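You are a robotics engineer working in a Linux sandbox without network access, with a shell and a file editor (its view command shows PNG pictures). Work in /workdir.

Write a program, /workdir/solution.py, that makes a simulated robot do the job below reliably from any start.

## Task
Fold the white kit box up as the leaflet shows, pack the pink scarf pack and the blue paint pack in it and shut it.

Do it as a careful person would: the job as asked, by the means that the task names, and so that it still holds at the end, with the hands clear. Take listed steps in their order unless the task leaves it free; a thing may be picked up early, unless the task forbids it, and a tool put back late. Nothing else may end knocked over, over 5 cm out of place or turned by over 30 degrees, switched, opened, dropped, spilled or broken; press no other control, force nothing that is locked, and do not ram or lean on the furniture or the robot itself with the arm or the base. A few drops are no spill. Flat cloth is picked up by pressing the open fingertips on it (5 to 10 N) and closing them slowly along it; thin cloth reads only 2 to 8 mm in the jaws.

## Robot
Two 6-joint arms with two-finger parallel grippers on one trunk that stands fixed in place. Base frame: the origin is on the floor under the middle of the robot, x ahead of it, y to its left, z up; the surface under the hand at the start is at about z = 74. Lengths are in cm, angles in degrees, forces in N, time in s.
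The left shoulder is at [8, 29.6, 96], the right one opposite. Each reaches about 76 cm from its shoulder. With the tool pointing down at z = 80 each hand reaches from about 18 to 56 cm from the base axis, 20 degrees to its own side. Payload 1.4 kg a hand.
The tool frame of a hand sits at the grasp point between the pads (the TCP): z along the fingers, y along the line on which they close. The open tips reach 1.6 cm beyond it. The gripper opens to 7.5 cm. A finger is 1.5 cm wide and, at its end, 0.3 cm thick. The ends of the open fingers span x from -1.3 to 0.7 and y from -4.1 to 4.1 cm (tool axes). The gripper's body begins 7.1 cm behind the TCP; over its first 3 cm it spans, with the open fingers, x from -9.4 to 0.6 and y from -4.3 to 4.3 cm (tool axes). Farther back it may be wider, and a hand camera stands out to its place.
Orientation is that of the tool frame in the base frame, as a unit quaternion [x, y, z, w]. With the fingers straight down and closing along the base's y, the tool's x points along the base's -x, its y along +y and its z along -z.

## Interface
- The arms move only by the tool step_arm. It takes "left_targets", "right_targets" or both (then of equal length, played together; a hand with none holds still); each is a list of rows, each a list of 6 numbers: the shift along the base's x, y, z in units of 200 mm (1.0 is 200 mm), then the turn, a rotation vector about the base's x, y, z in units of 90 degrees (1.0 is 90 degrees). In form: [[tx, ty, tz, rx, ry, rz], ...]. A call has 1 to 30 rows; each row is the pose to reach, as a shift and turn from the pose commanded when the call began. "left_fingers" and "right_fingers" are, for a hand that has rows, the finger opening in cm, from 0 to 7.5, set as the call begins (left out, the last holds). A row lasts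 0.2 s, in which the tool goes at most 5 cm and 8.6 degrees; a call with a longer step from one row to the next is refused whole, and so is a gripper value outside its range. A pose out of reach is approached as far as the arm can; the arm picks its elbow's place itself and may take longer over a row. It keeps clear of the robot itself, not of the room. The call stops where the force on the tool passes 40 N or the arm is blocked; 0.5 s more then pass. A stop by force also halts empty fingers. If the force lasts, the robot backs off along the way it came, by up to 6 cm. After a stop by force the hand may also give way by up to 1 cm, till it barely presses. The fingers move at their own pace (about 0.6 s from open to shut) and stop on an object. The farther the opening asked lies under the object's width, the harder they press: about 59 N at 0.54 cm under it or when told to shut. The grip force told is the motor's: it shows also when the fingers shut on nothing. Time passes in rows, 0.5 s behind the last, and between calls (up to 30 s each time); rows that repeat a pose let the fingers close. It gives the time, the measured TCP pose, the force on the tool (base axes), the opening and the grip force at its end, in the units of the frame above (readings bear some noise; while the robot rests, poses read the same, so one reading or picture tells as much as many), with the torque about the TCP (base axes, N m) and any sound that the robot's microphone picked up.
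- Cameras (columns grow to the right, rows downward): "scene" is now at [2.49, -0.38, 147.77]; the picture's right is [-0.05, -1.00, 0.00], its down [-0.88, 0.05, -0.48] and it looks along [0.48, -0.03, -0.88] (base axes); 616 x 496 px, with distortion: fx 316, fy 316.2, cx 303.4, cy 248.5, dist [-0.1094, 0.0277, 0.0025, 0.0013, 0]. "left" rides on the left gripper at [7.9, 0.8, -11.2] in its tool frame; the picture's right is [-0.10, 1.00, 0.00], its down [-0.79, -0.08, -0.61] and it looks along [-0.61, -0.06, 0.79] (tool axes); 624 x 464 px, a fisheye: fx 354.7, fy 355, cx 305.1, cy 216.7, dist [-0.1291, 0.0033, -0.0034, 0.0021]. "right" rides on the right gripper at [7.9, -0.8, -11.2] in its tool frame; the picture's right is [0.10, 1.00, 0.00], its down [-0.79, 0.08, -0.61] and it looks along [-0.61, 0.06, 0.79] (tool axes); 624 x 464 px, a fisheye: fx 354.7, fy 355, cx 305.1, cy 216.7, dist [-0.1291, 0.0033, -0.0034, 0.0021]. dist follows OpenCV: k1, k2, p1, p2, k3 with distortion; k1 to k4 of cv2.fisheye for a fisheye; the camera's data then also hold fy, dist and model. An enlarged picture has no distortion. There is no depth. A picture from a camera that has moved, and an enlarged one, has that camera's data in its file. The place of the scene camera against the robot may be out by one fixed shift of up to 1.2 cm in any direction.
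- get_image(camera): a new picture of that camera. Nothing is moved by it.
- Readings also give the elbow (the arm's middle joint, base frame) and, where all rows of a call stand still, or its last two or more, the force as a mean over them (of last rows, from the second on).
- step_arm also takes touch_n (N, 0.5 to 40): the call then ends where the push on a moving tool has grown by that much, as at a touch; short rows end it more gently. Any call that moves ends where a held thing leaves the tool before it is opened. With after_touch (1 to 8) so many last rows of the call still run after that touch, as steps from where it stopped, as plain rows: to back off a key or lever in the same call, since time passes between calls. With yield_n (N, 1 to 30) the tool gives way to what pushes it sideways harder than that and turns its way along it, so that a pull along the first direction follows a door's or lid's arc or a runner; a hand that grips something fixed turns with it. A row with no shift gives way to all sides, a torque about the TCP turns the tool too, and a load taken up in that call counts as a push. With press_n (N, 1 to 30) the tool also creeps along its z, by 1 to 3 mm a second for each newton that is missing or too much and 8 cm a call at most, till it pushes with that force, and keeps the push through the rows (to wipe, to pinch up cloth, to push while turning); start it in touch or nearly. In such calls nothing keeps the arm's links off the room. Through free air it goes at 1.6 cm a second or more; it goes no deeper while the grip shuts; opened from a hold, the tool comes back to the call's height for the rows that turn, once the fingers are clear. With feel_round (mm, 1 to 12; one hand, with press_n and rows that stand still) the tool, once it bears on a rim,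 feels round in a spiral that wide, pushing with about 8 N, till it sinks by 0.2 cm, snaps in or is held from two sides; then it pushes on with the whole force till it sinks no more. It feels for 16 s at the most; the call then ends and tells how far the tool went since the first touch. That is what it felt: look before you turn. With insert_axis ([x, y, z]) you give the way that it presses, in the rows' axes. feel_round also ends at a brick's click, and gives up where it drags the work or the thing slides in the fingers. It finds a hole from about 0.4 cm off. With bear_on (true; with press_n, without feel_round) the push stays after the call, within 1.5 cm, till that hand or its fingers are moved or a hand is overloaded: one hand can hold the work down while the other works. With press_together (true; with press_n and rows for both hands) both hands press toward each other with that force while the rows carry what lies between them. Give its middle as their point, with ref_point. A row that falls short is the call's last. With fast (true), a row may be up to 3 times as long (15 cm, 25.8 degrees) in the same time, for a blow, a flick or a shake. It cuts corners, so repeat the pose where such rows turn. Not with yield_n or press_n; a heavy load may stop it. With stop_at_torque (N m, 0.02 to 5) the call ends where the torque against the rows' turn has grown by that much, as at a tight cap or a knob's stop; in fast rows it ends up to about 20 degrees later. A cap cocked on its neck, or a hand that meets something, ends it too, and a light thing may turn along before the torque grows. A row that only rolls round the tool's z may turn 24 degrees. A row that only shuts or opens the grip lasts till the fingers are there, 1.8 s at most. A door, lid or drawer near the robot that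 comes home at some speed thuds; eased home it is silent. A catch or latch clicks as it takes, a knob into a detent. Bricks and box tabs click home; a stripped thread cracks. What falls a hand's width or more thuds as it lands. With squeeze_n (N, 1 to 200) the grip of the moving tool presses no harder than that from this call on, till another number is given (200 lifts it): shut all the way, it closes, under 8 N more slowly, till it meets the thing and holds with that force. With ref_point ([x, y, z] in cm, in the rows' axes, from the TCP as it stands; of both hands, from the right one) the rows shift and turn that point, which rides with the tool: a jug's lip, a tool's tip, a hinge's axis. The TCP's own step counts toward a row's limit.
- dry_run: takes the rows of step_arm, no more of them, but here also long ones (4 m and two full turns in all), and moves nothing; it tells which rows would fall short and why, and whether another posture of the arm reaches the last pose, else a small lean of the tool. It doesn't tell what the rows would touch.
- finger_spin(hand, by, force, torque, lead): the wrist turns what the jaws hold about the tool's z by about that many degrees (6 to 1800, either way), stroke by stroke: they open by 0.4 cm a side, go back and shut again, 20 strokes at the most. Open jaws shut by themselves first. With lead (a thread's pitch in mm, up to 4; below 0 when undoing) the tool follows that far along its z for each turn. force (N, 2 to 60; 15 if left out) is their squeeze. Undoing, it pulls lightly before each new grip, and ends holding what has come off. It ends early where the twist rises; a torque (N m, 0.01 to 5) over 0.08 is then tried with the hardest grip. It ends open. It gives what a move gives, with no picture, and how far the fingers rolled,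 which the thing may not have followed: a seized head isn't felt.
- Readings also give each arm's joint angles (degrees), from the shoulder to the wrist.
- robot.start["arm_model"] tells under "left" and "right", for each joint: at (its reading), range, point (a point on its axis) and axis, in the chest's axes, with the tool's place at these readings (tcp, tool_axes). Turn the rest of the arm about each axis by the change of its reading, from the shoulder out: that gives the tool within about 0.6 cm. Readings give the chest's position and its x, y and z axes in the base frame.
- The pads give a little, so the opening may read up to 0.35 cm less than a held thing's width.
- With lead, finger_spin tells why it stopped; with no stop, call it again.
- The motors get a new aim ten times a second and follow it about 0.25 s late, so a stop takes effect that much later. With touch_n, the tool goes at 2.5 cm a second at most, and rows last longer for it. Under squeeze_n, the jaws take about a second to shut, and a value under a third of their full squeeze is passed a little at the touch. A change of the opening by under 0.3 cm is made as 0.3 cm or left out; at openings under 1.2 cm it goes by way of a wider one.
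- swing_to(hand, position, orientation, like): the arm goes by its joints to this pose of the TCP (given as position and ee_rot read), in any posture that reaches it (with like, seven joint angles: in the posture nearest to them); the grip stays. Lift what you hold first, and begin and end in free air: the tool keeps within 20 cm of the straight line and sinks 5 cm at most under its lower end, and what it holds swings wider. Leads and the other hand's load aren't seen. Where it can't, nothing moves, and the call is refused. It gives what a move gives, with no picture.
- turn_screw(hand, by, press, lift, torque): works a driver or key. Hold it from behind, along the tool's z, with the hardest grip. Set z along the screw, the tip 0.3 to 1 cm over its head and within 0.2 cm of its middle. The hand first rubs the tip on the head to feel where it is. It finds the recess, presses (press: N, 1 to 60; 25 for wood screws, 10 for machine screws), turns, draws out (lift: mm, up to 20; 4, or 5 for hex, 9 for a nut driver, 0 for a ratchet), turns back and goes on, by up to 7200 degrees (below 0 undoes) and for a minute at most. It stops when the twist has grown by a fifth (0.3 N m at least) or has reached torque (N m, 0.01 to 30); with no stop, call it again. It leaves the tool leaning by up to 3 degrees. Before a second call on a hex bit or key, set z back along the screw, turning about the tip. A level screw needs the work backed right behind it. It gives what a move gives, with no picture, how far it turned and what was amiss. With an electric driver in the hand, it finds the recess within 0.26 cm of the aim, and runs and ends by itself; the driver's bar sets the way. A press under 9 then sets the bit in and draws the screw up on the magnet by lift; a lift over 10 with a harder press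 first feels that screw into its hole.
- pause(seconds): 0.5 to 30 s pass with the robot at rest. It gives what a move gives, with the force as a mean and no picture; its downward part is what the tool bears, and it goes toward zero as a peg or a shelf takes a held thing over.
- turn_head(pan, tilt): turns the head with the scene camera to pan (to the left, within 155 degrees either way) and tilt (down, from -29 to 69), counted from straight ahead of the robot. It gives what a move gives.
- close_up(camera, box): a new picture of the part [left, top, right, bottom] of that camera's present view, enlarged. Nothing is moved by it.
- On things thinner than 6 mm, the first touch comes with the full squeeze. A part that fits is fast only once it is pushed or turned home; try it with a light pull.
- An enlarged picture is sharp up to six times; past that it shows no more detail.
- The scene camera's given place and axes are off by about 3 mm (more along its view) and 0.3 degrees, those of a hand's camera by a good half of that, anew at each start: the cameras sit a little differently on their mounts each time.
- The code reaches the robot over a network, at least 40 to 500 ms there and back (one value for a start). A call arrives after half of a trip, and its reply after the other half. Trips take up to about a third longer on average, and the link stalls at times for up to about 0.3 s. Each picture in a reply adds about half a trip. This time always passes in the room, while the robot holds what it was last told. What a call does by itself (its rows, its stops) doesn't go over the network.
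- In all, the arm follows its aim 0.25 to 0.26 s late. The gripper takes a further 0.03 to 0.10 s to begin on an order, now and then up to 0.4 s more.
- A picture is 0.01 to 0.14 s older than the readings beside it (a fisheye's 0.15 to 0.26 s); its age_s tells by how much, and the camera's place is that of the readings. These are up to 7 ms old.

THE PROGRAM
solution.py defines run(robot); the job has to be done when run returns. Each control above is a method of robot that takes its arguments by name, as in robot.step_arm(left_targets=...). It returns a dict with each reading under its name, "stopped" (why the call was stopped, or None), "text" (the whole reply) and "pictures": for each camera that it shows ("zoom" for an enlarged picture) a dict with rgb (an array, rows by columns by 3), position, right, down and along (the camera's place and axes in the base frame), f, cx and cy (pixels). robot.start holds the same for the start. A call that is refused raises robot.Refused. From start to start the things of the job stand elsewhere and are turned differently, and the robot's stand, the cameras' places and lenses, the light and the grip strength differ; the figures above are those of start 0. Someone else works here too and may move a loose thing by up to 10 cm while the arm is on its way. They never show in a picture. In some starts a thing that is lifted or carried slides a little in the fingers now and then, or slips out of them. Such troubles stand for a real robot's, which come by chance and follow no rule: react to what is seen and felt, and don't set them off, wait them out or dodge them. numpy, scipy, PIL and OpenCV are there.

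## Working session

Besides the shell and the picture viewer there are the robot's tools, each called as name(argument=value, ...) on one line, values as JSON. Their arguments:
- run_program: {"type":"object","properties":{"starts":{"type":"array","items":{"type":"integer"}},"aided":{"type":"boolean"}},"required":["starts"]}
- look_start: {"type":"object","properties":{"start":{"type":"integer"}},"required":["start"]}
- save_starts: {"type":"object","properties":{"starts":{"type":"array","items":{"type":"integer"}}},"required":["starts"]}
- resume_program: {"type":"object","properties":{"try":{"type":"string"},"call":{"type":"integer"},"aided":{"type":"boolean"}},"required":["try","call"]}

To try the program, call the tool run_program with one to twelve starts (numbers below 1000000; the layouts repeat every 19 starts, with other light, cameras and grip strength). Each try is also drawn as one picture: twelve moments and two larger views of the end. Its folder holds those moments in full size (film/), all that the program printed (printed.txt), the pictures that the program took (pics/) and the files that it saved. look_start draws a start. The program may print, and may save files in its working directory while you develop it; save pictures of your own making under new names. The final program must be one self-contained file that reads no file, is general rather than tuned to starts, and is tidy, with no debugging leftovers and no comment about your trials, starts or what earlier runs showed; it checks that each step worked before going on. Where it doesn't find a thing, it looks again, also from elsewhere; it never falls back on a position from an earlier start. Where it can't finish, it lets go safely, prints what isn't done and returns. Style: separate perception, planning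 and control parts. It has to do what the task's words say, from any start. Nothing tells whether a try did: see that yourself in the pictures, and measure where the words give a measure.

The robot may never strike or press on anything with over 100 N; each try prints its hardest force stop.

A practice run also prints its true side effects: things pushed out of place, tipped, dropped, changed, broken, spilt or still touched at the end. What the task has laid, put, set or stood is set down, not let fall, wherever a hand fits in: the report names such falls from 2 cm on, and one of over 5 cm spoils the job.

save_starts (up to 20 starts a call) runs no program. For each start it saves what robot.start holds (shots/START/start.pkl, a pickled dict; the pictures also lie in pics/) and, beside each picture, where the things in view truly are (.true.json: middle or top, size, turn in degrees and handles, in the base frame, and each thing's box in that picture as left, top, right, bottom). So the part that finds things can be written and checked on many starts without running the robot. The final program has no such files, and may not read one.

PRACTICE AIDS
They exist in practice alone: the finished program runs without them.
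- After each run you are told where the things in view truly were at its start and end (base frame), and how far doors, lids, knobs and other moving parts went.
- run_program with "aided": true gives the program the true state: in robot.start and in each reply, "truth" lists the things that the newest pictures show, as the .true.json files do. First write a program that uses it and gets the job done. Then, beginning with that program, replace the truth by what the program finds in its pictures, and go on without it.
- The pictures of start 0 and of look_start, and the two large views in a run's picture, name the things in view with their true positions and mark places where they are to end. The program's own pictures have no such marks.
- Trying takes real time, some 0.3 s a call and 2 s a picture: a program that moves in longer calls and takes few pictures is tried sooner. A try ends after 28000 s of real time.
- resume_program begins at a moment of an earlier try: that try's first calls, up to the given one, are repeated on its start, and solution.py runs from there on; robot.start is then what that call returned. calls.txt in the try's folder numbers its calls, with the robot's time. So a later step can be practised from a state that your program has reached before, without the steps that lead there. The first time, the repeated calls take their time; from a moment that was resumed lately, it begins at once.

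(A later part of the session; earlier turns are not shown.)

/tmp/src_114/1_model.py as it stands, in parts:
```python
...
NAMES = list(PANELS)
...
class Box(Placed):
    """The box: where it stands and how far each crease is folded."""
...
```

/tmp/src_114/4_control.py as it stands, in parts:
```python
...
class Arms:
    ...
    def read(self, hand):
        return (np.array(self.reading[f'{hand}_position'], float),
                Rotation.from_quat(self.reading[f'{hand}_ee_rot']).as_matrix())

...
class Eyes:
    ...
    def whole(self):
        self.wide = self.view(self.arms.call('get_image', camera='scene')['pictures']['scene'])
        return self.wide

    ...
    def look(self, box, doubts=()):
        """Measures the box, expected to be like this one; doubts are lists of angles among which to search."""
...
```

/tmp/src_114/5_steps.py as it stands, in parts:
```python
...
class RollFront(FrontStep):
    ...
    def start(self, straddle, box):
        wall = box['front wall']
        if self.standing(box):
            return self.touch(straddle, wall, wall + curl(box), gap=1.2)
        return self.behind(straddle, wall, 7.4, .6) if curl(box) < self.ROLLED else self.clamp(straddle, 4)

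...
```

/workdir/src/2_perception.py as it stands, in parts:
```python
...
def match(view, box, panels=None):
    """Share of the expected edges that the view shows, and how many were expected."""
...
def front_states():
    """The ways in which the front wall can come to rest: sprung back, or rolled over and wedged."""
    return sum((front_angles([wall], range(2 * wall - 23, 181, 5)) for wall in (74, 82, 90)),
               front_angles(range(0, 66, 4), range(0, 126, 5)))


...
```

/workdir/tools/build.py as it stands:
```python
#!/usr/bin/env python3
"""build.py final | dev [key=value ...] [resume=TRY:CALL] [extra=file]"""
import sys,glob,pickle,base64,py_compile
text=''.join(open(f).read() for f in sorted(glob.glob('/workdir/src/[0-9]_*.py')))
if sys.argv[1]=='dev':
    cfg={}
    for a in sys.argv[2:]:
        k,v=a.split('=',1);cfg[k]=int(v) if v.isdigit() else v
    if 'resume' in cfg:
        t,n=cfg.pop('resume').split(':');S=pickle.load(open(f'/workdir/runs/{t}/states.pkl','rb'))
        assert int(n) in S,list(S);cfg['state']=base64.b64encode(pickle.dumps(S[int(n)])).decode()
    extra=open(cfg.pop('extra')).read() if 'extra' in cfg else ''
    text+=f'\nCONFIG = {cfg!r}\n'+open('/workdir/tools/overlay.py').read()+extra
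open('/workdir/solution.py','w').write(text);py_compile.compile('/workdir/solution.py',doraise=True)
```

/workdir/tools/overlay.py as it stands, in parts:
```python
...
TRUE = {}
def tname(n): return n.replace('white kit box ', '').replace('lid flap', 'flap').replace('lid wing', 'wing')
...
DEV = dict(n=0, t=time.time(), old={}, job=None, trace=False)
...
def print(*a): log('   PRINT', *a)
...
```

View /tmp/m.png

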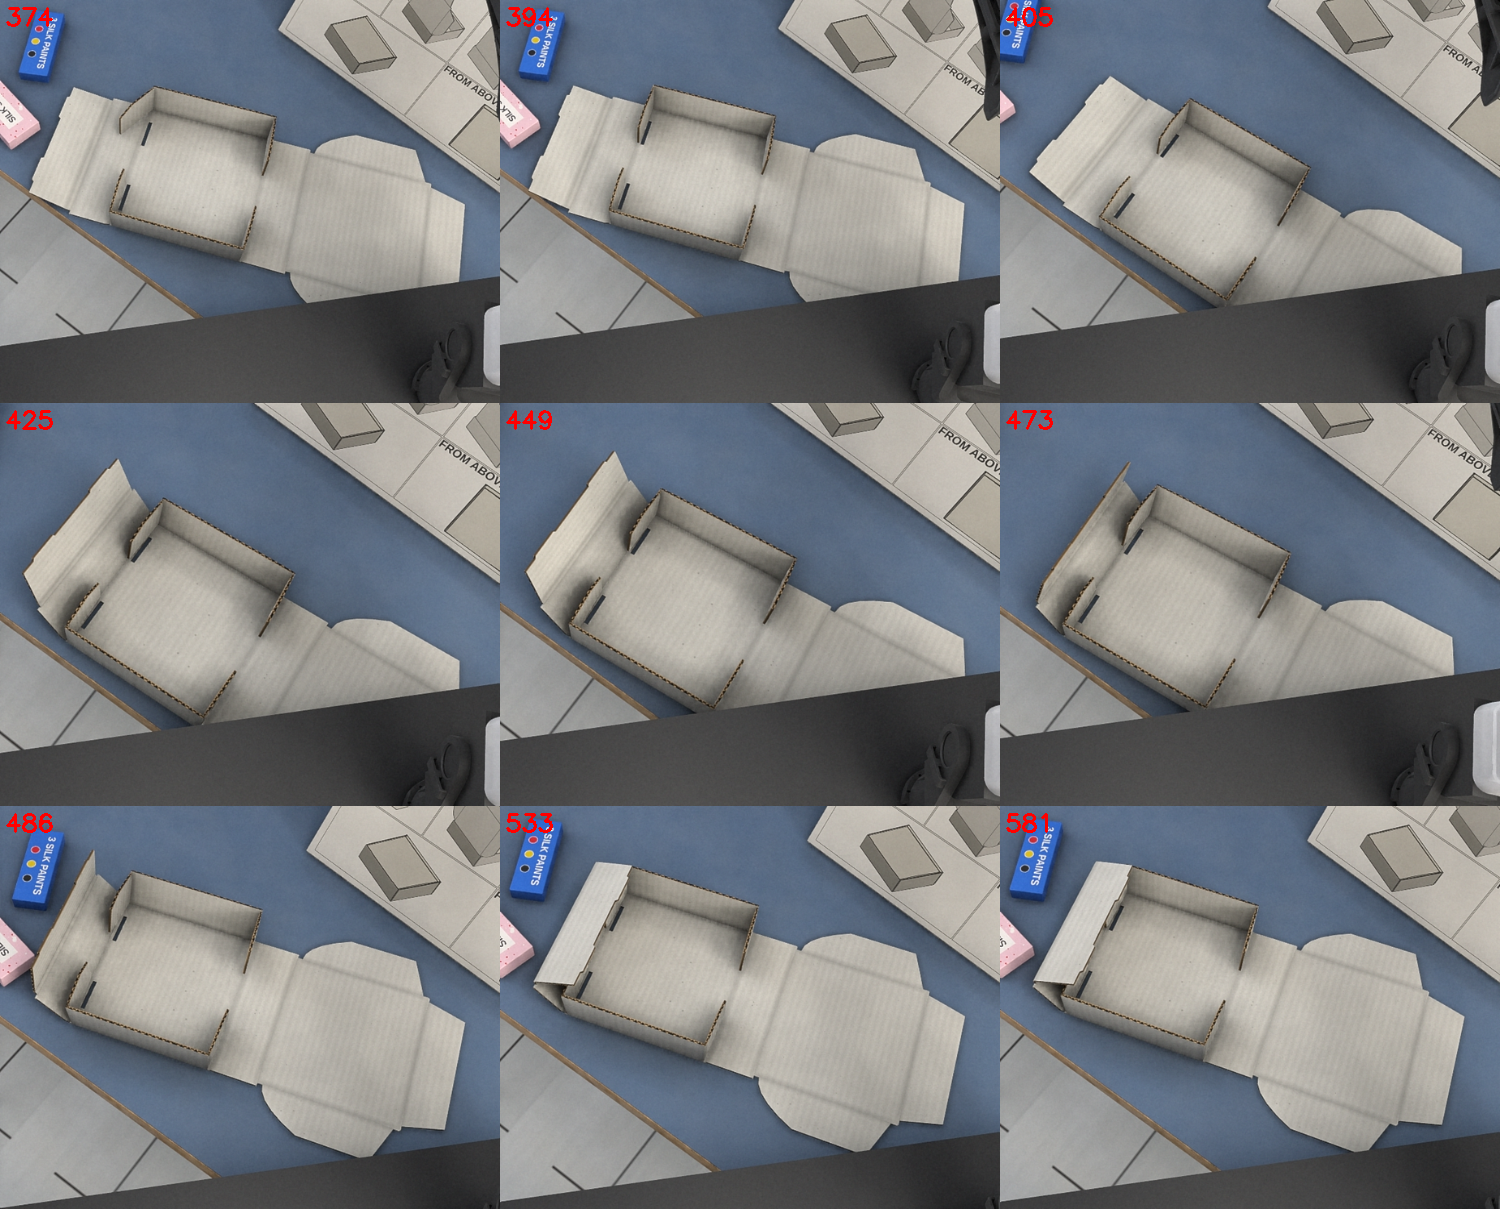

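```bash
cd /workdir; cat tools/overlay.py; cat tools/lg.py; python3 tools/build.py dev steps=24
```

```text
# ---- development overlay
import pickle, time, traceback, base64
np.set_printoptions(precision=2, suppress=True, linewidth=200)
LOG = []
def log(*a):
    LOG.append(' '.join(str(x) for x in a))
    open('log.txt', 'a').write(LOG[-1] + '\n')
TRUE = {}
def tname(n): return n.replace('white kit box ', '').replace('lid flap', 'flap').replace('lid wing', 'wing')
def short(n): return ''.join(w[0] for w in n.split()).upper()
def fmt(x, n=1): return '(' + ' '.join(f'{v:.{n}f}' for v in x) + ')'
def note(reply):
    for t in reply.get('truth') or []:
        TRUE[tname(t['name'])] = dict(t, call=DEV['n'])
DEV = dict(n=0, t=time.time(), old={}, job=None, trace=False)
_call = Arms.call
def call(self, control, **k):
    r = _call(self, control, **k); DEV['n'] += 1; note(r)
    if r.get('stopped'): log(f"   [{DEV['n']}] STOP", r['stopped'][:70])
    for l in r['text'].splitlines():
        if l.startswith('heard') or 'out of reach' in l: log(f"   [{DEV['n']}] !!", l[:100])
    if control in ('step_arm', 'swing_to') and DEV['trace'] and self.scene.box:
        for h in SIGN:
            if h + '_targets' in k and len(k[h + '_targets']) < 20 or k.get('hand') == h:
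                b = self.scene.box; p = self.pose(h); q = self.joints(h); qc = inverse(h, *DEV['cmd'][h]) if 'cmd' in DEV else q
                w = self.opening(h); t = [b.local(p.point + s * w / 2 * p.axes[:, 1]) for s in (-1, 1)]
                A = {n: v['now'] for n, v in sorted(TRUE.items()) if 'now' in v}
                ch = {n: v for n, v in A.items() if abs(v - DEV['old'].get(n, 0)) > 1.5}; DEV['old'].update(ch)
                tb = TRUE.get('white kit box')
                log(f"      [{DEV['n']}] {h[0]}", fmt(t[0]) + fmt(t[1]) if w > .6 else fmt((t[0] + t[1]) / 2) + f'w{w:.2f}',
                    'F', fmt(np.array(r[h + '_contact_force']) @ b.axes, 0),
                    'box ' + fmt(b.local(np.array(tb['centre']))) + f" {wrap(tb['yaw'] - 90 - b.yaw):.0f}" if tb else '',
                    ' '.join(f'{short(n)}={v:.0f}' for n, v in ch.items()))
    return r
Arms.call = call
def report(job, tag):
    b = job.scene.box; tb = TRUE.get('white kit box'); s = f"[{DEV['n']}] {time.time() - DEV['t']:.0f}s {tag}: at {fmt([b.x, b.y, b.yaw])}"
    if tb: s += f" err {fmt([b.x - tb['centre'][0], b.y - tb['centre'][1], wrap(b.yaw + 90 - tb['yaw'])])}"
    for n in NAMES[1:]:
        t = TRUE.get(n, {}).get('now'); key = 'rep' + n; old = DEV.get(key, (0, 0))
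        if abs(b[n] - old[0]) > 2.5 or t is not None and (abs(t - old[1]) > 2.5 or abs(t - b[n]) > 6 and TRUE[n]['call'] > DEV['n'] - 2):
            s += f" {short(n)}={b[n]:.0f}" + (f"/{t:.0f}" if t is not None else ''); DEV[key] = (b[n], t or 0)
    log(s)
def dump(job):
    s = job.scene; P = lambda p: (p.x, p.y, p.yaw)
    return dict(n=DEV['n'], box=(*P(s.box), s.box.angles), table=s.table, leaflet=s.leaflet and P(s.leaflet), locked=s.locked,
                packs={n: (*P(p), p.floor) for n, p in s.packs.items()}, packed={n: (*P(p), p.floor) for n, p in s.packed.items()},
                errors={h: vars(e) for h, e in s.errors.items()}, correction=job.eyes.correction, white=job.eyes.white,
                heard=job.arms.heard, history=list(job.history), true=dict(TRUE))
def restore(job, d):
    s = job.scene; s.box = Box(*d['box']); s.table = d['table']; s.leaflet = d['leaflet'] and Leaflet(*d['leaflet']); s.locked = d['locked']
    s.packs = {n: Pack(n, *v) for n, v in d['packs'].items()}; s.packed = {n: Pack(n, *v) for n, v in d['packed'].items()}
    for h in SIGN: vars(s.errors[h]).update(d['errors'][h])
    job.eyes.correction, job.eyes.white, job.arms.heard = d['correction'], d['white'], d['heard']
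    job.arms.parked = dict.fromkeys(SIGN, True); DEV['n'] = d['n']; TRUE.update(d['true'])
STATES = {}
def save(job):
    STATES[DEV['n']] = pickle.loads(pickle.dumps(dump(job))); pickle.dump(STATES, open('states.pkl', 'wb'))
_attempt = Job.attempt
def attempt(self, step, way):
    save(self)
    if CONFIG.get('stop') and CONFIG['stop'] in str(step) or len(self.history) > CONFIG.get('steps', 999): raise Trouble('dev stop')
    s = getattr(way, 'straddle', None)
    info = {k: v for k, v in vars(way).items() if k in ('flip', 'pitch', 'lead', 'v', 'grasp')}
    if s: info = dict(flip=s.flip, pitch=s.pitch, at=fmt(s.origin[:2]))
    if len(way.path): info = dict(to=fmt(way.path[-1]), grip=fmt(way.poses[0].point), w=way.opening)
    h = (way.helpers or [None])[0]
    log(f"[{DEV['n']}] {time.time() - DEV['t']:.0f}s > {step} {way.hand} e{way.ease:.0f} c{way.cost:.0f}", ' '.join(f'{k}={v}' for k, v in info.items()),
        (f"| {vars(h.fork)}" if hasattr(h, 'fork') else f"| hold {fmt(h.poses[0].point[:2], 0)}") + f' e{h.ease:.0f} c{h.cost:.0f}' + ''.join(f' press {fmt(g.poses[0].point[:2])} z{fmt(g.poses[0].axes[:, 2])} x{fmt(g.poses[0].axes[:, 0])} e{g.ease:.0f} c{g.cost:.0f}' for g in way.helpers[1:]) if h else '')
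    DEV['trace'] = True
    try: _attempt(self, step, way)
    finally: DEV['trace'] = False
    report(self, '   =')
    if CONFIG.get('cheat'):
        s = self.scene
        s.box = s.box.folded({n: TRUE[n]['now'] for n in NAMES[1:] if n in TRUE and not (s.locked and n in LOCKED)})
Job.attempt = attempt
LOOKS = []
_look = Eyes.look
def look(self, box, doubts=()):
    zoom, views = self.zoom, []
    self.zoom = lambda *a, **k: views.append(zoom(*a, **k)) or views[-1]
    try: _look(self, box, doubts)
    finally:
        del self.zoom
        b = self.scene.box
        LOOKS.append(dict(n=DEV['n'], hashes=[int(v.picture['rgb'].sum()) for v in views], before=(box.x, box.y, box.yaw, box.angles), doubts=doubts,
                          after=(b.x, b.y, b.yaw, b.angles), true=dict(TRUE), arms=views[-1].arms, correction=self.correction,
                          white=self.white['scene'], locked=self.scene.locked))
        pickle.dump(LOOKS, open('looks.pkl', 'wb'))
Eyes.look = look
_prepare = Job.prepare
def prepare(self):
    DEV['job'] = self
    if CONFIG.get('state'):
        restore(self, pickle.loads(base64.b64decode(CONFIG['state']))); self.eyes.whole()
        if CONFIG.get('look'): self.eyes.look(self.scene.box)
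    else: _prepare(self)
    report(self, 'prepared'); s = self.scene
    for n, p in [('leaflet', s.leaflet)] + list(s.packs.items()):
        t = next((v for k, v in TRUE.items() if n in k), None)
        log('  ', n, p and fmt([p.x, p.y, p.yaw]), t and (t.get('centre'), t.get('yaw')))
Job.prepare = prepare
_look_round = Eyes.look_round
def look_round(self):
    s = self.scene; old = dict(s.packs, leaflet=s.leaflet); _look_round(self)
    for n, p in dict(s.packs, leaflet=s.leaflet).items():
        t = next((v for k, v in TRUE.items() if n in k), None); o = old.get(n)
        if o and p and np.hypot(p.x - o.x, p.y - o.y) > 1.2: log('   MOVED', n[:4], fmt([o.x, o.y], 0), fmt([p.x, p.y], 0), t and fmt(t['centre'][:2], 0))
Eyes.look_round = look_round
_fit_arm = fit_arm
def fit_arm(hand, sightings):
    e, m = _fit_arm(hand, sightings)
    if len(sightings) > 7: log('   cal', hand, len(sightings), 'misfit', fmt(m), 'off', fmt(e.offset), 'shift', fmt(e.shift, 2))
    return e, m
def print(*a): log('   PRINT', *a)
_run = run
def run(robot):
    import builtins
    note(robot.start)
    try: _run(robot)
    except Exception: log(traceback.format_exc()[-1200:])
    if DEV['job'] and DEV['job'].scene.box: save(DEV['job'])
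    builtins.print('\n'.join(l[:200] for l in LOG if not l.startswith('      '))[-CONFIG.get('tail', 600):])
#!/usr/bin/env python3
"""lg.py RUN [from] [to]: compact step log;  lg.py RUN t N: trace of the step that starts at call N"""
import sys,re,glob
run=glob.glob('/workdir/runs/'+(sys.argv[1][:-1] if sys.argv[1].endswith('$') else sys.argv[1]+'*'))
for r in sorted(run):
    L=open(r+'/log.txt').read().splitlines()
    if len(sys.argv)>2 and sys.argv[2]=='t':
        i=next(k for k,l in enumerate(L) if re.match(rf'\[{sys.argv[3]}\] \d+s >',l))
        for l in L[i:]:
            print(re.sub(r' +',' ',l)[:150])
            if re.match(r'\[\d+\] \d+s +=',l): break
        continue
    a,b=(int(sys.argv[2]) if len(sys.argv)>2 else 0),(int(sys.argv[3]) if len(sys.argv)>3 else 99999);n=0;out='';print('==',r[14:]);last=None;reach=0
    for l in L:
        m=re.match(r'\[(\d+)\] \d+s (>|   =:|prepared:) (.*)',l)
        if l.startswith('      '): continue
        if m: n=int(m[1])
        if not a<=n<=b: continue
        if m and m[2]=='>':
            t=m[3]
            for x,y in (('fold the ',''),(' the ',' '),('flip=','f'),('pitch=','p'),('lead=','l'),('right ','R '),('left ','L '),("'flip': ",'f'),("'pitch': ",'p'),("'v': ",'v')): t=t.replace(x,y)
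            out+=f'\n{n} '+re.sub(r' at=\(.*?\)','',t).strip();reach=0
        elif m:
            p=re.match(r'at \((.*?)\)(?: err \((.*?)\))?(.*)',m[3]);P=[float(v) for v in p[1].split()];E=[float(v) for v in (p[2] or '0 0 0').split()]
            moved=last is None or max(abs(P[0]-last[0]),abs(P[1]-last[1]),.3*abs(P[2]-last[2]))>.9
            if moved: last=P
            out+=' =>'+(' @(%.0f %.0f %.0f)'%tuple(P) if moved else '')+(f' ERR({p[2]})' if max(abs(E[0]),abs(E[1]),.4*abs(E[2]))>1.45 else '')
            for k,e,t in re.findall(r'(\w+)=(-?\d+)(?:/(-?\d+))?',p[3]):
                if k in('WT','IW') and t and int(t)>75: continue
                if t and abs(int(e))<5 and abs(int(t))<5: continue
                out+=f' {k}={e}' if not t else f' {k}={t}' if abs(int(e)-int(t))<3 else f' {k}={e}/{t}'
        elif 'out of reach' in l and '!!' in l:
            reach+=1
            if reach==1: out+=' !reach['+l.split('(')[-1][-35:]+']'
        elif 'STOP' in l: out+=' !STOP'+l.split(']')[0].strip()+']'+l.split('):')[-1][:32]
        elif 'heard' in l: out+=' '+l.split('!!')[1][:40]
        elif 'PRINT' in l: out+=' !!'+l.split('PRINT')[1].split(':',1)[-1].replace('; looking again','')[:70]
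        elif 'cal ' in l or 'leaflet (' in l or 'pack (' in l: pass
        else: out+='\n'+l[:160]
    print(out.strip())
```

run_program(starts=[310], aided=true)

```text
start 310: the program ran to its end; ended at 954 s after 493 calls; force stops 0; side effects: none; picture: runs/118_start310/film.png
truly, at the start (base frame, cm): white kit box middle [32.1, -19.9, 74.1], turned 111.0 degrees; pink scarf pack middle [49.9, 10.9, 75.0], turned 33.0 degrees; white kit box inside top [31.9, -20.0, 74.3], turned 111.0 degrees; blue paint pack middle [59.4, 4.5, 74.9], turned 163.0 degrees; white kit box left side middle [36.1, -30.4, 74.1], turned to -0.0 degrees (shut 90.0, open 0.0); white kit box back wall middle [22.0, -23.7, 74.1], turned to -0.0 degrees (shut 90.0, open 0.0); white kit box left back ear middle [26.1, -34.2, 74.1], turned to 0.0 degrees (shut 90.0, open 0.0); white kit box front wall middle [42.1, -16.1, 74.1], turned to -0.0 degrees (shut 90.0, open 0.0); white kit box right side middle [28.1, -9.4, 74.1], turned to 0.0 degrees (shut 90.0, open 0.0); white kit box left front ear middle [46.1, -26.6, 74.1], turned to -0.0 degrees (shut 90.0, open 0.0); white kit box wall top middle [44.8, -15.1, 74.1], turned to -0.0 degrees (shut 90.0, open 0.0); white kit box right back ear middle [18.1, -13.3, 74.1], turned to 0.0 degrees (shut 90.0, open 0.0); white kit box inner wall middle [47.5, -14.1, 74.1], turned to -0.0 degrees (shut 90.0, open 0.0); white kit box lid middle [12.5, -27.4, 74.1], turned to -0.0 degrees (shut 90.0, open 0.0); white kit box right front ear middle [38.1, -5.6, 74.1], turned to -0.0 degrees (shut 90.0, open 0.0); white kit box left lid wing middle [15.8, -37.0, 74.1], turned to 0.0 degrees (shut 90.0, open 0.0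)
truly, at the end (base frame, cm): white kit box middle [32.6, -14.2, 74.1], turned 155.0 degrees; pink scarf pack middle [49.9, 10.9, 75.0], turned 33.0 degrees; white kit box inside top [32.5, -14.4, 74.3], turned 155.0 degrees; blue paint pack middle [59.4, 4.5, 74.9], turned 163.0 degrees; white kit box left lid wing middle [32.8, -37.8, 74.2], turned to 0.8 degrees (shut 90.0, open 0.0); white kit box lid middle [23.8, -33.2, 74.2], turned to -0.0 degrees (shut 90.0, open 0.0); white kit box lid flap middle [19.6, -42.0, 74.2], turned to 0.0 degrees (shut 90.0, open 0.0); kit box leaflet middle [46.7, -49.0, 87.3], turned -144.0 degrees; white kit box left back ear middle [34.5, -23.9, 76.7], turned to 86.8 degrees (shut 90.0, open 0.0); white kit box back wall middle [28.1, -23.9, 74.2], turned to 0.0 degrees (shut 90.0, open 0.0); white kit box right lid wing middle [14.4, -29.2, 74.2], turned to 0.2 degrees (shut 90.0, open 0.0); white kit box right back ear middle [24.0, -18.9, 76.7], turned to 87.6 degrees (shut 90.0, open 0.0); white kit box left side middle [40.5, -17.9, 76.7], turned to 89.2 degrees (shut 90.0, open 0.0); white kit box right side middle [24.7, -10.5, 76.7], turned to 89.2 degrees (shut 90.0, open 0.0); white kit box wall top middle [35.9, -7.1, 79.3], turned to 89.0 degrees (shut 90.0, open 0.0); white kit box left front ear middle [41.1, -9.5, 76.7], turned to 89.6 degrees (shut 90.0, open 0.0)
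truly, parts that move: white kit box left side turns from 90 (shut) to 0 (open) degrees: -0 at the start, -0 to 142.3 on the way, 89.2 at the end; white kit box back wall turns from 90 (shut) to 0 (open) degrees: -0 at the start, -5.7 to 3.5 on the way, 0 at the end; white kit box left back ear turns from 90 (shut) to 0 (open) degrees: 0 at the start, -19.5 to 147.5 on the way, 86.8 at the end; white kit box front wall turns from 90 (shut) to 0 (open) degrees: -0 at the start, -13.7 to 90.2 on the way, 89.4 at the end; white kit box right side turns from 90 (shut) to 0 (open) degrees: 0 at the start, 0 to 141.5 on the way, 89.2 at the end; white kit box left front ear turns from 90 (shut) to 0 (open) degrees: -0 at the start, -19.5 to 149.5 on the way, 89.6 at the end; white kit box wall top turns from 90 (shut) to 0 (open) degrees: -0 at the start, -0.2 to 97.5 on the way, 89 at the end; white kit box right back ear turns from 90 (shut) to 0 (open) degrees: 0 at the start, -14.5 to 148 on the way, 87.6 at the end
.8) | hold (-4 2) e12 c28
[450] 591s    =: at (32.2 -14.1 65.1) err (-0.1 0.5 0.1) FW=49/49 WT=49/43 IW=4/7 L=3/-0
[451] 594s > roll the front wall over left e18 c0 flip=1 pitch=0 at=(13.3 1.8) | hold (-2 2) e18 c6
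   [469] !! heard: click, click
[478] 628s    =: at (32.5 -13.7 64.9) err (-0.1 0.5 -0.1) FW=90/90 WT=90/82 IW=90/97 RS=89/89 LS=91/89
[479] 630s > press the front wall's tabs home right e19 c0  
[488] 638s    =: at (32.5 -13.7 64.9) err (-0.1 0.5 -0.1) WT=90/89 IW=90/90
   PRINT Stopped: dev stop. Not done: packing the pink scarf pack, packing the blue paint pack, shutting the box.
```

```bash
cd /workdir; python3 tools/lg.py 118 400; cat > /tmp/x_truebox.py <<'E'

_restore = restore
def restore(job, d):
    fresh = {tname(t['name']): t for t in job.robot.start.get('truth') or []}
    _restore(job, d); TRUE.update({k: dict(v, call=DEV['n']) for k, v in fresh.items()})
    job.eyes.whole()
    s = job.scene; tb = TRUE['white kit box']
    s.box = Box(*tb['centre'][:2], tb['yaw'] - 90, {n: TRUE[n]['now'] for n in NAMES[1:] if n in TRUE})
    job.arms.heard = ''; s.locked = False
    job.eyes.look(s.box, [front_states()])
    job.history = ['raise the front wall']
E
python3 tools/build.py dev resume=118_start310:451 extra=/tmp/x_truebox.py steps=5 tail=100
```

```text
== 118_start310
=> @(36 -13 65) LS=86 LFE=62
402 crease L front ear R e27 c4 f-1 p0 l0 | hold (-16 0) e11 c12 => LFE=89
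421 slide box R e29 c0 to=(32.0 -14.0 65.2) grip=(0.0 -8.7 2.9) w=3.5 => @(32 -14 65)
432 raise front wall L e20 c8 f1 p10 | hold (-4 2) e12 c28 => FW=49 WT=49/43 IW=4/7
451 roll front wall over L e18 c0 f1 p0 | hold (-2 2) e18 c6  heard: click, click => FW=90 RS=89 LS=89
479 press front wall's tabs home R e19 c0 => !! dev stop. Not done: packing the pink scarf pack, packing the blue pai
```

resume_program(try="115_start310", call=386, aided=true)

```text
start 310: the program ran to its end; ended at 1011 s after 131 calls; force stops 0; side effects: none; picture: runs/119_start310/film.png
truly, at the start (base frame, cm): white kit box middle [32.1, -19.9, 74.1], turned 111.0 degrees; pink scarf pack middle [49.9, 10.9, 75.0], turned 33.0 degrees; white kit box inside top [31.9, -20.0, 74.3], turned 111.0 degrees; blue paint pack middle [59.4, 4.5, 74.9], turned 163.0 degrees; white kit box left side middle [36.1, -30.4, 74.1], turned to -0.0 degrees (shut 90.0, open 0.0); white kit box back wall middle [22.0, -23.7, 74.1], turned to -0.0 degrees (shut 90.0, open 0.0); white kit box left back ear middle [26.1, -34.2, 74.1], turned to 0.0 degrees (shut 90.0, open 0.0); white kit box front wall middle [42.1, -16.1, 74.1], turned to -0.0 degrees (shut 90.0, open 0.0); white kit box right side middle [28.1, -9.4, 74.1], turned to 0.0 degrees (shut 90.0, open 0.0); white kit box left front ear middle [46.1, -26.6, 74.1], turned to -0.0 degrees (shut 90.0, open 0.0); white kit box wall top middle [44.8, -15.1, 74.1], turned to -0.0 degrees (shut 90.0, open 0.0); white kit box right back ear middle [18.1, -13.3, 74.1], turned to 0.0 degrees (shut 90.0, open 0.0); white kit box inner wall middle [47.5, -14.1, 74.1], turned to -0.0 degrees (shut 90.0, open 0.0); white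 kit box lid middle [12.5, -27.4, 74.1], turned to -0.0 degrees (shut 90.0, open 0.0); white kit box right front ear middle [38.1, -5.6, 74.1], turned to -0.0 degrees (shut 90.0, open 0.0); white kit box left lid wing middle [15.8, -37.0, 74.1], turned to 0.0 degrees (shut 90.0, open 0.0)
truly, at the end (base frame, cm): white kit box middle [44.1, -10.4, 74.1], turned 139.0 degrees; pink scarf pack middle [49.9, 10.9, 75.0], turned 33.0 degrees; white kit box inside top [44.0, -10.5, 74.3], turned 139.0 degrees; blue paint pack middle [59.4, 4.5, 74.9], turned 163.0 degrees; white kit box lid flap middle [24.0, -33.6, 74.1], turned to 0.0 degrees (shut 90.0, open 0.0); kit box leaflet middle [46.7, -49.0, 87.3], turned -144.0 degrees; white kit box left lid wing middle [37.9, -33.1, 74.2], turned to 0.8 degrees (shut 90.0, open 0.0); white kit box lid middle [30.4, -26.2, 74.2], turned to -0.1 degrees (shut 90.0, open 0.0); white kit box right lid wing middle [22.5, -19.8, 74.2], turned to 0.2 degrees (shut 90.0, open 0.0); white kit box left back ear middle [43.4, -20.3, 76.9], turned to 86.5 degrees (shut 90.0, open 0.0); white kit box back wall middle [37.1, -18.5, 74.2], turned to 0.1 degrees (shut 90.0, open 0.0); white kit box right back ear middle [34.4, -12.5, 76.9], turned to 87.4 degrees (shut 90.0, open 0.0); white kit box left side middle [50.8, -16.1, 76.7], turned to 85.7 degrees (shut 90.0, open 0.0); white kit box right side middle [37.4, -4.6, 76.7], turned to 86.4 degrees (shut 90.0, open 0.0)
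truly, parts that move: white kit box left side turns from 90 (shut) to 0 (open) degrees: -0 at the start, -0 to 141.9 on the way, 85.7 at the end; white kit box back wall turns from 90 (shut) to 0 (open) degrees: -0 at the start, -7.6 to 3.6 on the way, 0.1 at the end; white kit box left back ear turns from 90 (shut) to 0 (open) degrees: 0 at the start, -18.2 to 147 on the way, 86.5 at the end; white kit box front wall turns from 90 (shut) to 0 (open) degrees: -0 at the start, -14.4 to 90.6 on the way, 52.2 at the end; white kit box right side turns from 90 (shut) to 0 (open) degrees: 0 at the start, 0 to 142.3 on the way, 86.4 at the end; white kit box left front ear turns from 90 (shut) to 0 (open) degrees: -0 at the start, -18.3 to 149.3 on the way, 88 at the end; white kit box wall top turns from 90 (shut) to 0 (open) degrees: -0 at the start, -0.1 to 60.6 on the way, 34.2 at the end; white kit box right back ear turns from 90 (shut) to 0 (open) degrees: 0 at the start, -19.5 to 148.1 on the way, 87.4 at the end
one: folding the box up, packing the pink scarf pack, packing the blue paint pack, shutting the box.
```

```bash
cd /workdir; python3 tools/lg.py 119; grep -v "^   PRINT" runs/119_start310/log.txt | sed -n '1,75p' | sed 's/  */ /g' | cut -c1-150
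```

```text
== 119_start310
=> @(30 -14 47) FW=51 WT=21/43 RS=86 RFE=87 RBE=88 LS=86 LFE=89 LBE=87
455 roll front wall over L e30 c20 f1 p25 | hold (-2 -2) e20 c19 !! the left fingers read 0.00 cm !reach[row 5: the arm would meet the other] => WT=21/16
478 roll front wall over L e30 c22 f1 p20 | hold (-4 2) e20 c18 !! the tabs have not clicked !reach[row 5: the arm would meet the other] => WT=60/34 IW=53/72
523 slide box R e30 c0 to=(44.0 -10.0 49.7) grip=(0.0 -8.7 2.9) w=3.5 => @(44 -10 49) RFE=92/88
534 roll front wall over L e26 c16 f1 p20 | hold (-4 2) e18 c8 !! the tabs have not clicked => !! dev stop. Not done: folding the box up, packing the pink scarf pack,
[454] 440s prepared: at (30.2 -14.0 47.1) err (-0.2 0.5 0.1) FW=50/51 WT=21/43 IW=1/3 RS=87/86 RFE=89/87 RBE=88/88 LS=87/86 LFE=89/89 LBE=87/87 LW=3/1
 leaflet (40.4 -40.4 -52.8) ([46.7, -49.0, 87.3], -144.0)
 blue paint pack (59.2 4.9 162.0) ([59.4, 4.5, 74.9], 163.0)
 pink scarf pack (49.6 11.2 33.0) ([49.9, 10.9, 75.0], 33.0)
[455] 442s > roll the front wall over left e30 c20 flip=1 pitch=25 at=(13.3 1.8) | hold (-2 -2) e20 c19
 [456] r (-2.1 -2.0 8.3)w0.00 F (-1 -0 1) box (-0.2 -0.5 0.1) -0 FW=51 IW=3 LBE=87 LFE=89 LS=86 RBE=88 RFE=88 RS=86 WT=16
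 [458] r (-2.1 -2.1 0.4)w0.00 F (-1 2 2) box (-0.2 -0.5 0.1) -0 
 [459] r (-2.1 -2.4 0.2)w0.00 F (1 2 13) box (-0.2 -0.5 0.1) -0 
 [460] l (16.0 2.1 11.3)(21.8 2.1 9.5) F (-1 4 0) box (-0.2 -0.5 0.1) -0 
 [461] l (14.1 1.9 8.0)(19.9 1.9 6.2) F (0 -2 2) box (-0.2 -0.5 0.1) -0 
 [462] l (7.8 1.5 5.9)(13.6 1.9 6.5) F (6 1 16) box (-0.3 -0.5 0.1) -0 FW=88 RFE=89 WT=24
 [463] l (8.0 1.7 5.5)(13.1 1.9 6.1) F (6 2 17) box (-0.3 -0.5 0.1) -0 WT=26
 [464] l (9.3 2.2 3.6)(13.7 2.5 4.1) F (6 -1 11) box (-0.3 -0.5 0.1) -0 FW=83 IW=8 WT=29
 [465] l (10.6 3.3 1.7)(14.3 3.6 2.3) F (5 3 8) box (-0.3 -0.5 0.1) -0 FW=87 IW=5 WT=26
 [466] l (11.5 4.7 0.2)(14.2 4.8 0.7) F (-0 -6 2) box (-0.3 -0.5 0.1) -0 FW=90 IW=2 WT=20
 [467] l (10.0 3.3 1.2)w0.00 F (4 -0 0) box (-0.8 -0.5 0.1) 3 LFE=91
 [468] l (10.0 3.3 1.2)w0.00 F (4 -0 -0) box (-0.8 -0.5 0.1) 3 
 [469] l (9.5 3.1 1.3)w0.00 F (3 -1 -1) box (-0.8 -0.5 0.1) 3 
 [470] l (9.8 3.3 1.3)w0.00 F (-1 -2 0) box (-0.8 -0.5 0.1) 3 IW=3
 [471] !! left hand out of reach, approached as far as the arm can: row 5 (row 5: the arm would meet the other
 [471] l (9.8 3.5 2.9)w0.00 F (1 5 0) box (-0.8 -0.5 0.1) 3 FW=80 LFE=89
 [472] l (9.9 3.6 2.9)w0.00 F (1 -1 1) box (-0.8 -0.5 0.1) 3 
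 [473] l (36.7 36.7 22.4)w0.00 F (2 -2 2) box (-0.8 -0.5 0.1) 3 FW=51 RFE=88 WT=16
 [474] r (-2.6 -2.3 0.4)w0.00 F (3 -2 -0) box (-0.8 -0.5 0.1) 3 
 [475] r (-2.8 -2.1 8.3)w0.00 F (1 -0 -2) box (-0.8 -0.5 0.1) 3 
 [476] r (-19.0 -14.8 22.4)w0.00 F (1 1 -3) box (-0.8 -0.5 0.1) 3 
[477] 470s =: at (29.8 -14.5 49.8) err (-0.2 0.5 -0.2) WT=21/16
[478] 472s > roll the front wall over left e30 c22 flip=1 pitch=20 at=(13.3 1.8) | hold (-4 2) e20 c18
 [479] r (-4.3 2.0 8.4)w0.00 F (0 -1 1) box (-0.3 -0.5 0.1) 0 
 [481] r (-4.1 1.9 0.4)w0.00 F (-4 1 6) box (-0.3 -0.5 0.1) 0 LS=83
 [482] r (-4.3 1.7 0.3)w0.00 F (-1 0 12) box (-0.3 -0.5 0.1) 0 
 [483] l (16.0 2.1 11.5)(21.7 2.1 9.6) F (-1 -1 1) box (-0.3 -0.5 0.1) 0 
 [484] l (14.1 1.8 8.1)(19.8 1.8 6.2) F (0 0 1) box (-0.3 -0.5 0.1) 0 
 [485] l (4.3 2.4 4.1)(10.3 2.4 4.1) F (2 2 9) box (-0.3 -0.5 0.1) 0 FW=91 IW=73 LFE=94 RFE=93 WT=42
 [486] l (4.9 2.4 3.6)(10.3 2.4 3.6) F (1 1 8) box (-0.3 -0.5 0.1) 0 FW=89 IW=84 LFE=91 RFE=90
 [487] l (5.4 2.4 2.9)(9.9 2.4 3.0) F (-3 -1 7) box (-0.3 -0.5 0.1) 0 IW=95
 [488] l (5.8 2.5 2.4)(9.7 2.5 2.5) F (-4 5 9) box (-0.3 -0.5 0.1) 0 IW=102 LS=85
 [489] l (6.3 2.5 2.2)(9.3 2.5 2.3) F (-4 3 7) box (-0.3 -0.5 0.1) 0 IW=106 WT=45
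 [490] l (6.5 2.1 2.4)(8.6 2.1 2.4) F (0 -2 2) box (-0.2 -0.6 0.1) 0 IW=110 WT=47
 [491] l (7.3 2.2 2.4)(8.2 2.2 2.4) F (-0 -7 1) box (-0.2 -0.6 0.1) 0 FW=91 IW=123 LS=87 WT=55
 [492] l (7.6 2.1 2.4)(8.4 2.1 2.4) F (-1 -3 0) box (-0.2 -0.6 0.1) 0 WT=57
 [493] l (7.4 2.1 2.4)(8.2 2.1 2.4) F (-2 -6 0) box (-0.2 -0.6 0.1) 0 
 [494] l (7.6 2.4 2.1)(8.5 2.4 2.1) F (-1 6 10) box (-0.2 -0.6 0.1) 0 IW=120 WT=60
 [495] l (7.6 2.7 1.6)(8.5 2.7 1.6) F (-3 -1 13) box (-0.2 -0.6 0.1) 0 RS=88
 [496] l (7.5 3.0 0.6)(8.4 3.0 0.6) F (-3 -1 13) box (-0.2 -0.6 0.1) 0 
 [497] l (7.5 3.0 0.4)(8.4 3.0 0.4) F (-2 -3 12) box (-0.2 -0.6 0.1) 0 
 [498] l (7.5 3.1 0.3)(8.4 3.1 0.3) F (-4 -3 12) box (-0.2 -0.6 0.1) 0 
 [499] l (7.5 2.5 0.6)(8.4 2.5 0.6) F (1 4 2) box (-0.2 -0.6 0.1) 0 
 [500] l (6.8 2.5 0.7)(8.5 2.4 0.7) F (0 3 3) box (-0.2 -0.6 0.1) 0 IW=115 WT=55
 [501] l (6.8 2.6 2.5)(8.6 2.5 2.5) F (-0 0 -3) box (-0.3 -0.6 0.1) 0 WT=49
 [502] l (7.4 2.6 2.5)(8.4 2.6 2.5) F (-0 -2 -2) box (-0.3 -0.6 0.1) 0 IW=122 WT=56
 [503] l (7.6 2.6 2.5)(8.4 2.6 2.5) F (-1 -1 -2) box (-0.3 -0.6 0.1) 0 WT=58
 [504] l (7.6 2.5 2.5)(8.5 2.5 2.5) F (-2 -3 -3) box (-0.3 -0.6 0.1) 0 
 [505] l (7.5 2.6 2.5)(8.4 2.6 2.5) F (0 -2 -2) box (-0.3 -0.6 0.2) 0 
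 [506] l (7.7 2.9 2.3)(8.5 2.8 2.3) F (-3 -2 6) box (-0.3 -0.6 0.1) 0 
 [507] l (7.6 3.1 2.2)(8.5 3.0 2.2) F (-3 -3 13) box (-0.3 -0.6 0.1) 0 
 [508] l (7.6 3.1 2.1)(8.4 3.1 2.1) F (-3 -1 15) box (-0.3 -0.6 0.1) 0 IW=120 WT=60
 [509] l (7.5 3.1 2.0)(8.4 3.1 2.1) F (-3 -3 16) box (-0.3 -0.6 0.1) 0 
 [510] l (7.5 3.1 2.0)(8.4 3.1 2.1) F (-2 -1 16) box (-0.3 -0.6 0.1) 0 
 [511] l (7.6 2.6 2.4)(8.5 2.6 2.4) F (2 8 1) box (-0.2 -0.7 0.1) 0 
 [512] l (5.1 2.2 2.8)(10.2 2.2 2.8) F (0 0 1) box (-0.2 -0.7 0.1) 0 FW=86 IW=95 WT=44
 [513] l (5.2 1.8 9.1)(10.2 1.8 9.1) F (-2 -6 -1) box (-0.2 -0.7 0.1) 0 FW=52 IW=72 LFE=88 LS=86 RFE=88 WT=34
 [514] l (5.2 1.9 9.0)(10.2 1.9 9.0) F (0 2 -0) box (-0.2 -0.7 0.1) 0 
 [515] l (4.0 1.9 9.1)(11.5 1.8 9.0) F (1 1 -0) box (-0.2 -0.7 0.1) 0 
 [516] !! left hand out of reach, approached as far as the arm can: row 5 (row 5: the arm would meet the other
 [516] l (3.9 1.8 11.4)(11.4 1.8 11.4) F (2 6 -1) box (-0.2 -0.7 0.1) 0 
 [517] l (36.0 32.8 22.2)(41.8 37.6 22.1) F (4 -1 3) box (-0.2 -0.7 0.1) 0 
 [518] l (36.2 32.7 22.4)(41.9 37.6 22.4) F (-2 1 -2) box (-0.2 -0.7 0.1) 0 
 [519] r (-4.2 2.1 0.5)w0.00 F (2 -1 -1) box (-0.2 -0.7 0.1) 0 
 [520] r (-4.6 2.4 8.4)w0.00 F (-1 -0 -3) box (-0.2 -0.7 0.1) 0 
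 [521] r (-19.2 -13.8 22.5)w0.00 F (0 -0 -2) box (-0.2 -0.7 0.1) 0 
[522] 533s =: at (30.1 -14.6 49.7) err (-0.1 0.5 -0.3) WT=60/34 IW=53/72
[523] 538s > slide the box right e30 c0 to=(44.0 -10.0 49.7) grip=(0.0 -8.7 2.9) w=3.5 
 [524] r (-0.3 -10.3 8.0)(-0.3 -6.8 8.1) F (-1 -0 1) box (-0.3 -0.4 0.1) 0 
 [526] r (0.0 -10.5 3.1)(0.0 -7.0 3.2) F (-0 -0 2) box (-0.3 -0.4 0.1) 0 
```

```bash
cd /workdir; python3 tools/lg.py 118 t 432; python3 tools/lg.py 118 t 451; grep -n "front_states\|def front_angles" -A12 src/2_perception.py | sed -n 1,50p
```

```text
[432] 569s > raise the front wall left e20 c8 flip=1 pitch=10 at=(13.3 1.8) | hold (-4 2) e12 c28
 [433] r (-4.0 1.9 8.4)w0.00 F (0 3 1) box (-0.4 -0.4 0.2) -0 
 [435] r (-3.6 2.0 0.7)w0.00 F (-1 -0 4) box (-0.4 -0.4 0.1) -0 
 [436] r (-3.8 1.8 0.5)w0.00 F (2 2 10) box (-0.4 -0.4 0.1) -0 
 [437] l (16.8 1.7 5.5)(19.5 1.7 4.2) F (1 2 2) box (-0.4 -0.4 0.1) -0 
 [438] l (16.8 1.5 2.8)(19.5 1.5 1.4) F (-1 1 2) box (-0.4 -0.4 0.1) -0 
 [439] l (16.7 1.7 1.7)(19.4 1.7 0.3) F (1 0 0) box (-0.4 -0.4 0.1) -0 
 [440] l (16.9 2.2 1.0)(19.6 2.2 -0.3) F (0 -1 2) box (-0.4 -0.4 0.1) -0 
 [441] l (14.9 2.2 1.0)(17.7 2.2 -0.3) F (3 1 3) box (-0.4 -0.4 0.1) -0 
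 [443] l (1.3 1.9 5.1)(4.3 1.9 5.0) F (0 -1 5) box (-0.4 -0.3 0.1) -0 FW=89 IW=19 LFE=92 RFE=95 RS=87 WT=76
 [445] l (9.7 2.0 7.9)(12.5 2.0 6.8) F (-1 -4 -2) box (-0.4 -0.3 0.1) -0 FW=49 IW=7 LFE=89 RFE=87 RS=84 WT=43
 [446] l (9.9 1.9 11.9)(12.7 1.9 10.8) F (-1 -8 -0) box (-0.4 -0.3 0.1) -0 
 [447] l (44.1 24.7 22.4)(46.9 26.0 22.4) F (2 -5 2) box (-0.4 -0.3 0.1) -0 
 [448] r (-4.0 2.1 8.3)w0.00 F (0 0 -3) box (-0.4 -0.3 0.1) -0 
 [449] r (-23.3 -6.3 22.2)w0.00 F (1 0 -2) box (-0.4 -0.3 0.1) -0 
[450] 591s =: at (32.2 -14.1 65.1) err (-0.1 0.5 0.1) FW=49/49 WT=49/43 IW=4/7 L=3/-0
[451] 594s > roll the front wall over left e18 c0 flip=1 pitch=0 at=(13.3 1.8) | hold (-2 2) e18 c6
 [452] r (-2.1 1.9 8.4)w0.00 F (-3 2 0) box (-0.4 -0.3 0.1) -0 
 [454] r (-2.0 2.0 0.4)w0.00 F (-3 2 10) box (-0.4 -0.3 0.1) -0 
 [455] r (-2.3 2.0 0.2)w0.00 F (-0 1 15) box (-0.4 -0.3 0.1) -0 
 [456] l (12.1 2.0 12.4)(17.9 1.9 10.6) F (2 7 -1) box (-0.3 -0.3 0.1) -0 
 [457] l (12.2 1.8 8.6)(17.9 1.8 6.8) F (-0 -1 1) box (-0.3 -0.3 0.1) -0 
 [458] l (4.4 1.9 2.9)(10.4 1.9 3.0) F (-5 -9 4) box (-0.3 -0.3 0.1) -0 FW=89 IW=25 LFE=91 LS=90 RFE=91 RS=90 WT=98
 [459] l (4.8 2.0 2.3)(10.3 2.0 2.5) F (-6 -7 4) box (-0.3 -0.3 0.1) -0 IW=35
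 [460] l (6.1 2.3 1.1)(10.7 2.3 1.3) F (-7 -8 1) box (-0.3 -0.3 0.1) -0 IW=60
 [461] l (6.4 2.4 0.9)(10.3 2.4 1.1) F (1 8 4) box (-0.3 -0.3 0.1) -0 IW=63
 [462] l (6.8 2.4 0.9)(9.8 2.4 1.0) F (-5 2 3) box (-0.0 -0.3 0.1) -0 
 [463] l (6.6 2.2 1.1)(9.0 2.2 1.1) F (0 2 -0) box (0.1 -0.4 0.1) -0 
 [464] l (7.0 2.2 1.3)(8.7 2.2 1.3) F (-3 -6 -0) box (0.1 -0.4 0.1) -0 IW=93 RS=88 WT=75
 [465] l (7.9 2.1 1.4)(8.8 2.1 1.3) F (-3 -3 -1) box (0.1 -0.4 0.1) -0 IW=109 LS=88 WT=71
 [466] l (7.8 2.2 1.4)(8.7 2.2 1.4) F (-1 -1 -3) box (0.1 -0.4 0.1) -0 
 [467] l (8.1 2.3 1.1)(9.0 2.3 1.2) F (-1 1 7) box (0.1 -0.4 0.1) -0 IW=106 WT=74
 [468] l (8.1 2.3 0.9)(9.0 2.3 1.0) F (-3 -1 12) box (0.1 -0.4 0.1) -0 IW=102 WT=78
 [469] !! heard: click, click
 [469] l (8.1 2.5 -0.3)(9.0 2.5 -0.3) F (-4 1 13) box (0.1 -0.4 0.1) -0 IW=98 WT=82
 [470] l (7.8 2.3 -0.1)(8.7 2.3 -0.1) F (2 3 1) box (0.1 -0.4 0.1) -0 
 [471] l (5.6 2.0 0.0)(10.6 2.0 0.0) F (1 2 -0) box (0.1 -0.4 0.1) -0 
 [472] l (5.5 1.9 8.9)(10.5 1.9 8.9) F (0 1 -2) box (0.1 -0.4 0.1) -0 
 [473] l (43.1 24.8 22.3)(47.7 26.9 22.3) F (2 -3 2) box (0.1 -0.4 0.1) -0 
 [474] r (-2.2 2.2 8.1)w0.00 F (0 -1 -3) box (0.1 -0.4 0.1) -0 
 [475] r (-23.2 -6.6 22.4)w0.00 F (1 1 -2) box (0.1 -0.4 0.1) -0 
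[478] 628s =: at (32.5 -13.7 64.9) err (-0.1 0.5 -0.1) FW=90/90 WT=90/82 IW=90/97 RS=89/89 LS=91/89
231:def front_angles(walls, curls):
232-    """Sets of angles of the front wall's three creases; the upper one takes most of the curl."""
233-    tops = [(both, min(.9 * both, .2 * both + 38)) for both in curls]
234-    return [{'front wall': wall, 'wall top': top, 'inner wall': both - top} for wall in walls for both, top in tops]
235-
236-
237:def front_states():
238-    """The ways in which the front wall can come to rest: sprung back, or rolled over and wedged."""
239-    return sum((front_angles([wall], range(2 * wall - 23, 181, 5)) for wall in (74, 82, 90)),
240-               front_angles(range(0, 66, 4), range(0, 126, 5)))
241-
242-
243-def scan_creases(view, box, candidates, margin=0.):
244-    """The box with the best supported of these sets of angles; those far from its own need more support."""
245-    panels = sorted({k for name in candidates[0] for k in carried_by(name)})
246-    boxes = [box] + [box.folded(angles) for angles in candidates]
247-    scores = np.array([edges.agreement(.12) @ np.where(edges.cut, 1, .3)          # each crease is two panels' rim
248-                       for edges in (Edges(view, other, panels) for other in boxes)])
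249-    distances = [max(abs(other[name] - box[name]) * (3 if name == 'front wall' else 1) for name in candidates[0])
```

```bash
cd /workdir; cat > /tmp/b.py <<'E'
import glob,re
for r in sorted(glob.glob('/workdir/runs/*/log.txt'), key=lambda s:int(s.split('/')[3].split('_')[0])):
    if int(r.split('/')[3].split('_')[0])<100: continue
    L=open(r).read().splitlines()
    for i,l in enumerate(L):
        if '> raise the front' in l:
            j=next((k for k in range(i,len(L)) if re.match(r'\[\d+\] \d+s +=',L[k])),None)
            if j is None: continue
            wt=[int(m) for x in L[i:j] for m in re.findall(r' WT=(-?\d+)',x)]
            iw=[int(m) for x in L[i:j] for m in re.findall(r' IW=(-?\d+)',x)]
            print(r.split('/')[3], re.sub(r'.*wall (\w+) (e\d+) c\d+ flip=(-?1) pitch=(-?\d+).*',r'\1 \2 f\3 p\4',l), 'WT',wt,'IW',max(iw or [0]), ' '.join(re.findall(r'(?:FW|WT|IW)=\S+',L[j])))
E
python3 /tmp/b.py | cut -c1-130 | tail -60
```

```text
103_start44 left e19 f1 p20 WT [14, 77, 44] IW 16 FW=46/50 WT=50/44 IW=6/5
103_start41 left e18 f1 p25 WT [88, 50] IW 12 FW=37/49 WT=52/50 IW=20/2
103_start40 left e19 f1 p25 WT [65, 36] IW 21 FW=50/51 WT=43/36 IW=2/8
103_start39 left e11 f1 p0 WT [83, 47] IW 14 FW=50/50 WT=48/47 IW=4/4
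103_start38 left e9 f1 p25 WT [76, 43] IW 14 FW=50/51 WT=47/43 IW=4/3
103_start64 left e20 f1 p0 WT [85, 48] IW 12 FW=45/49 WT=51/48 IW=7/2
103_start49 left e19 f1 p20 WT [82, 47] IW 11 FW=39/50 WT=53/47 IW=15/2
103_start50 left e20 f1 p10 WT [16, 83, 47] IW 14 FW=50/49 WT=43/47 IW=6/3
108_start145 left e20 f1 p10 WT [84, 48] IW 13 FW=50/50 WT=48/48 IW=4/3
108_start120 left e10 f1 p25 WT [83, 47] IW 12 FW=43/49 WT=51/47 IW=9/2
114_start217 left e21 f1 p0 WT [14, 82, 47] IW 14 FW=47/49 WT=49/47 IW=5/3
114_start220 left e13 f1 p0 WT [83, 47] IW 14 FW=43/51 WT=52/47 IW=12/3
114_start223 left e17 f1 p25 WT [81, 46] IW 12 FW=37/51 WT=52/46 IW=19/3
114_start218 left e20 f1 p0 WT [83, 48] IW 14 FW=46/51 WT=51/48 IW=11/4
114_start225 left e21 f1 p0 WT [73, 42] IW 17 FW=53/51 WT=41/42 IW=5/5
114_start222 left e20 f1 p5 WT [80, 45] IW 18 FW=50/50 WT=49/45 IW=4/7
114_start214 left e18 f1 p20 WT [79, 45] IW 13 FW=40/51 WT=53/45 IW=14/3
114_start224 left e20 f1 p5 WT [81, 46] IW 15 FW=48/51 WT=50/46 IW=8/5
114_start219 left e14 f1 p0 WT [80, 46] IW 13 FW=51/51 WT=47/45 IW=3/3
114_start221 left e19 f1 p5 WT [87, 49] IW 14 FW=51/50 WT=46/49 IW=7/3
118_start310 left e20 f1 p10 WT [76, 43] IW 19 FW=49/49 WT=49/43 IW=4/7
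```

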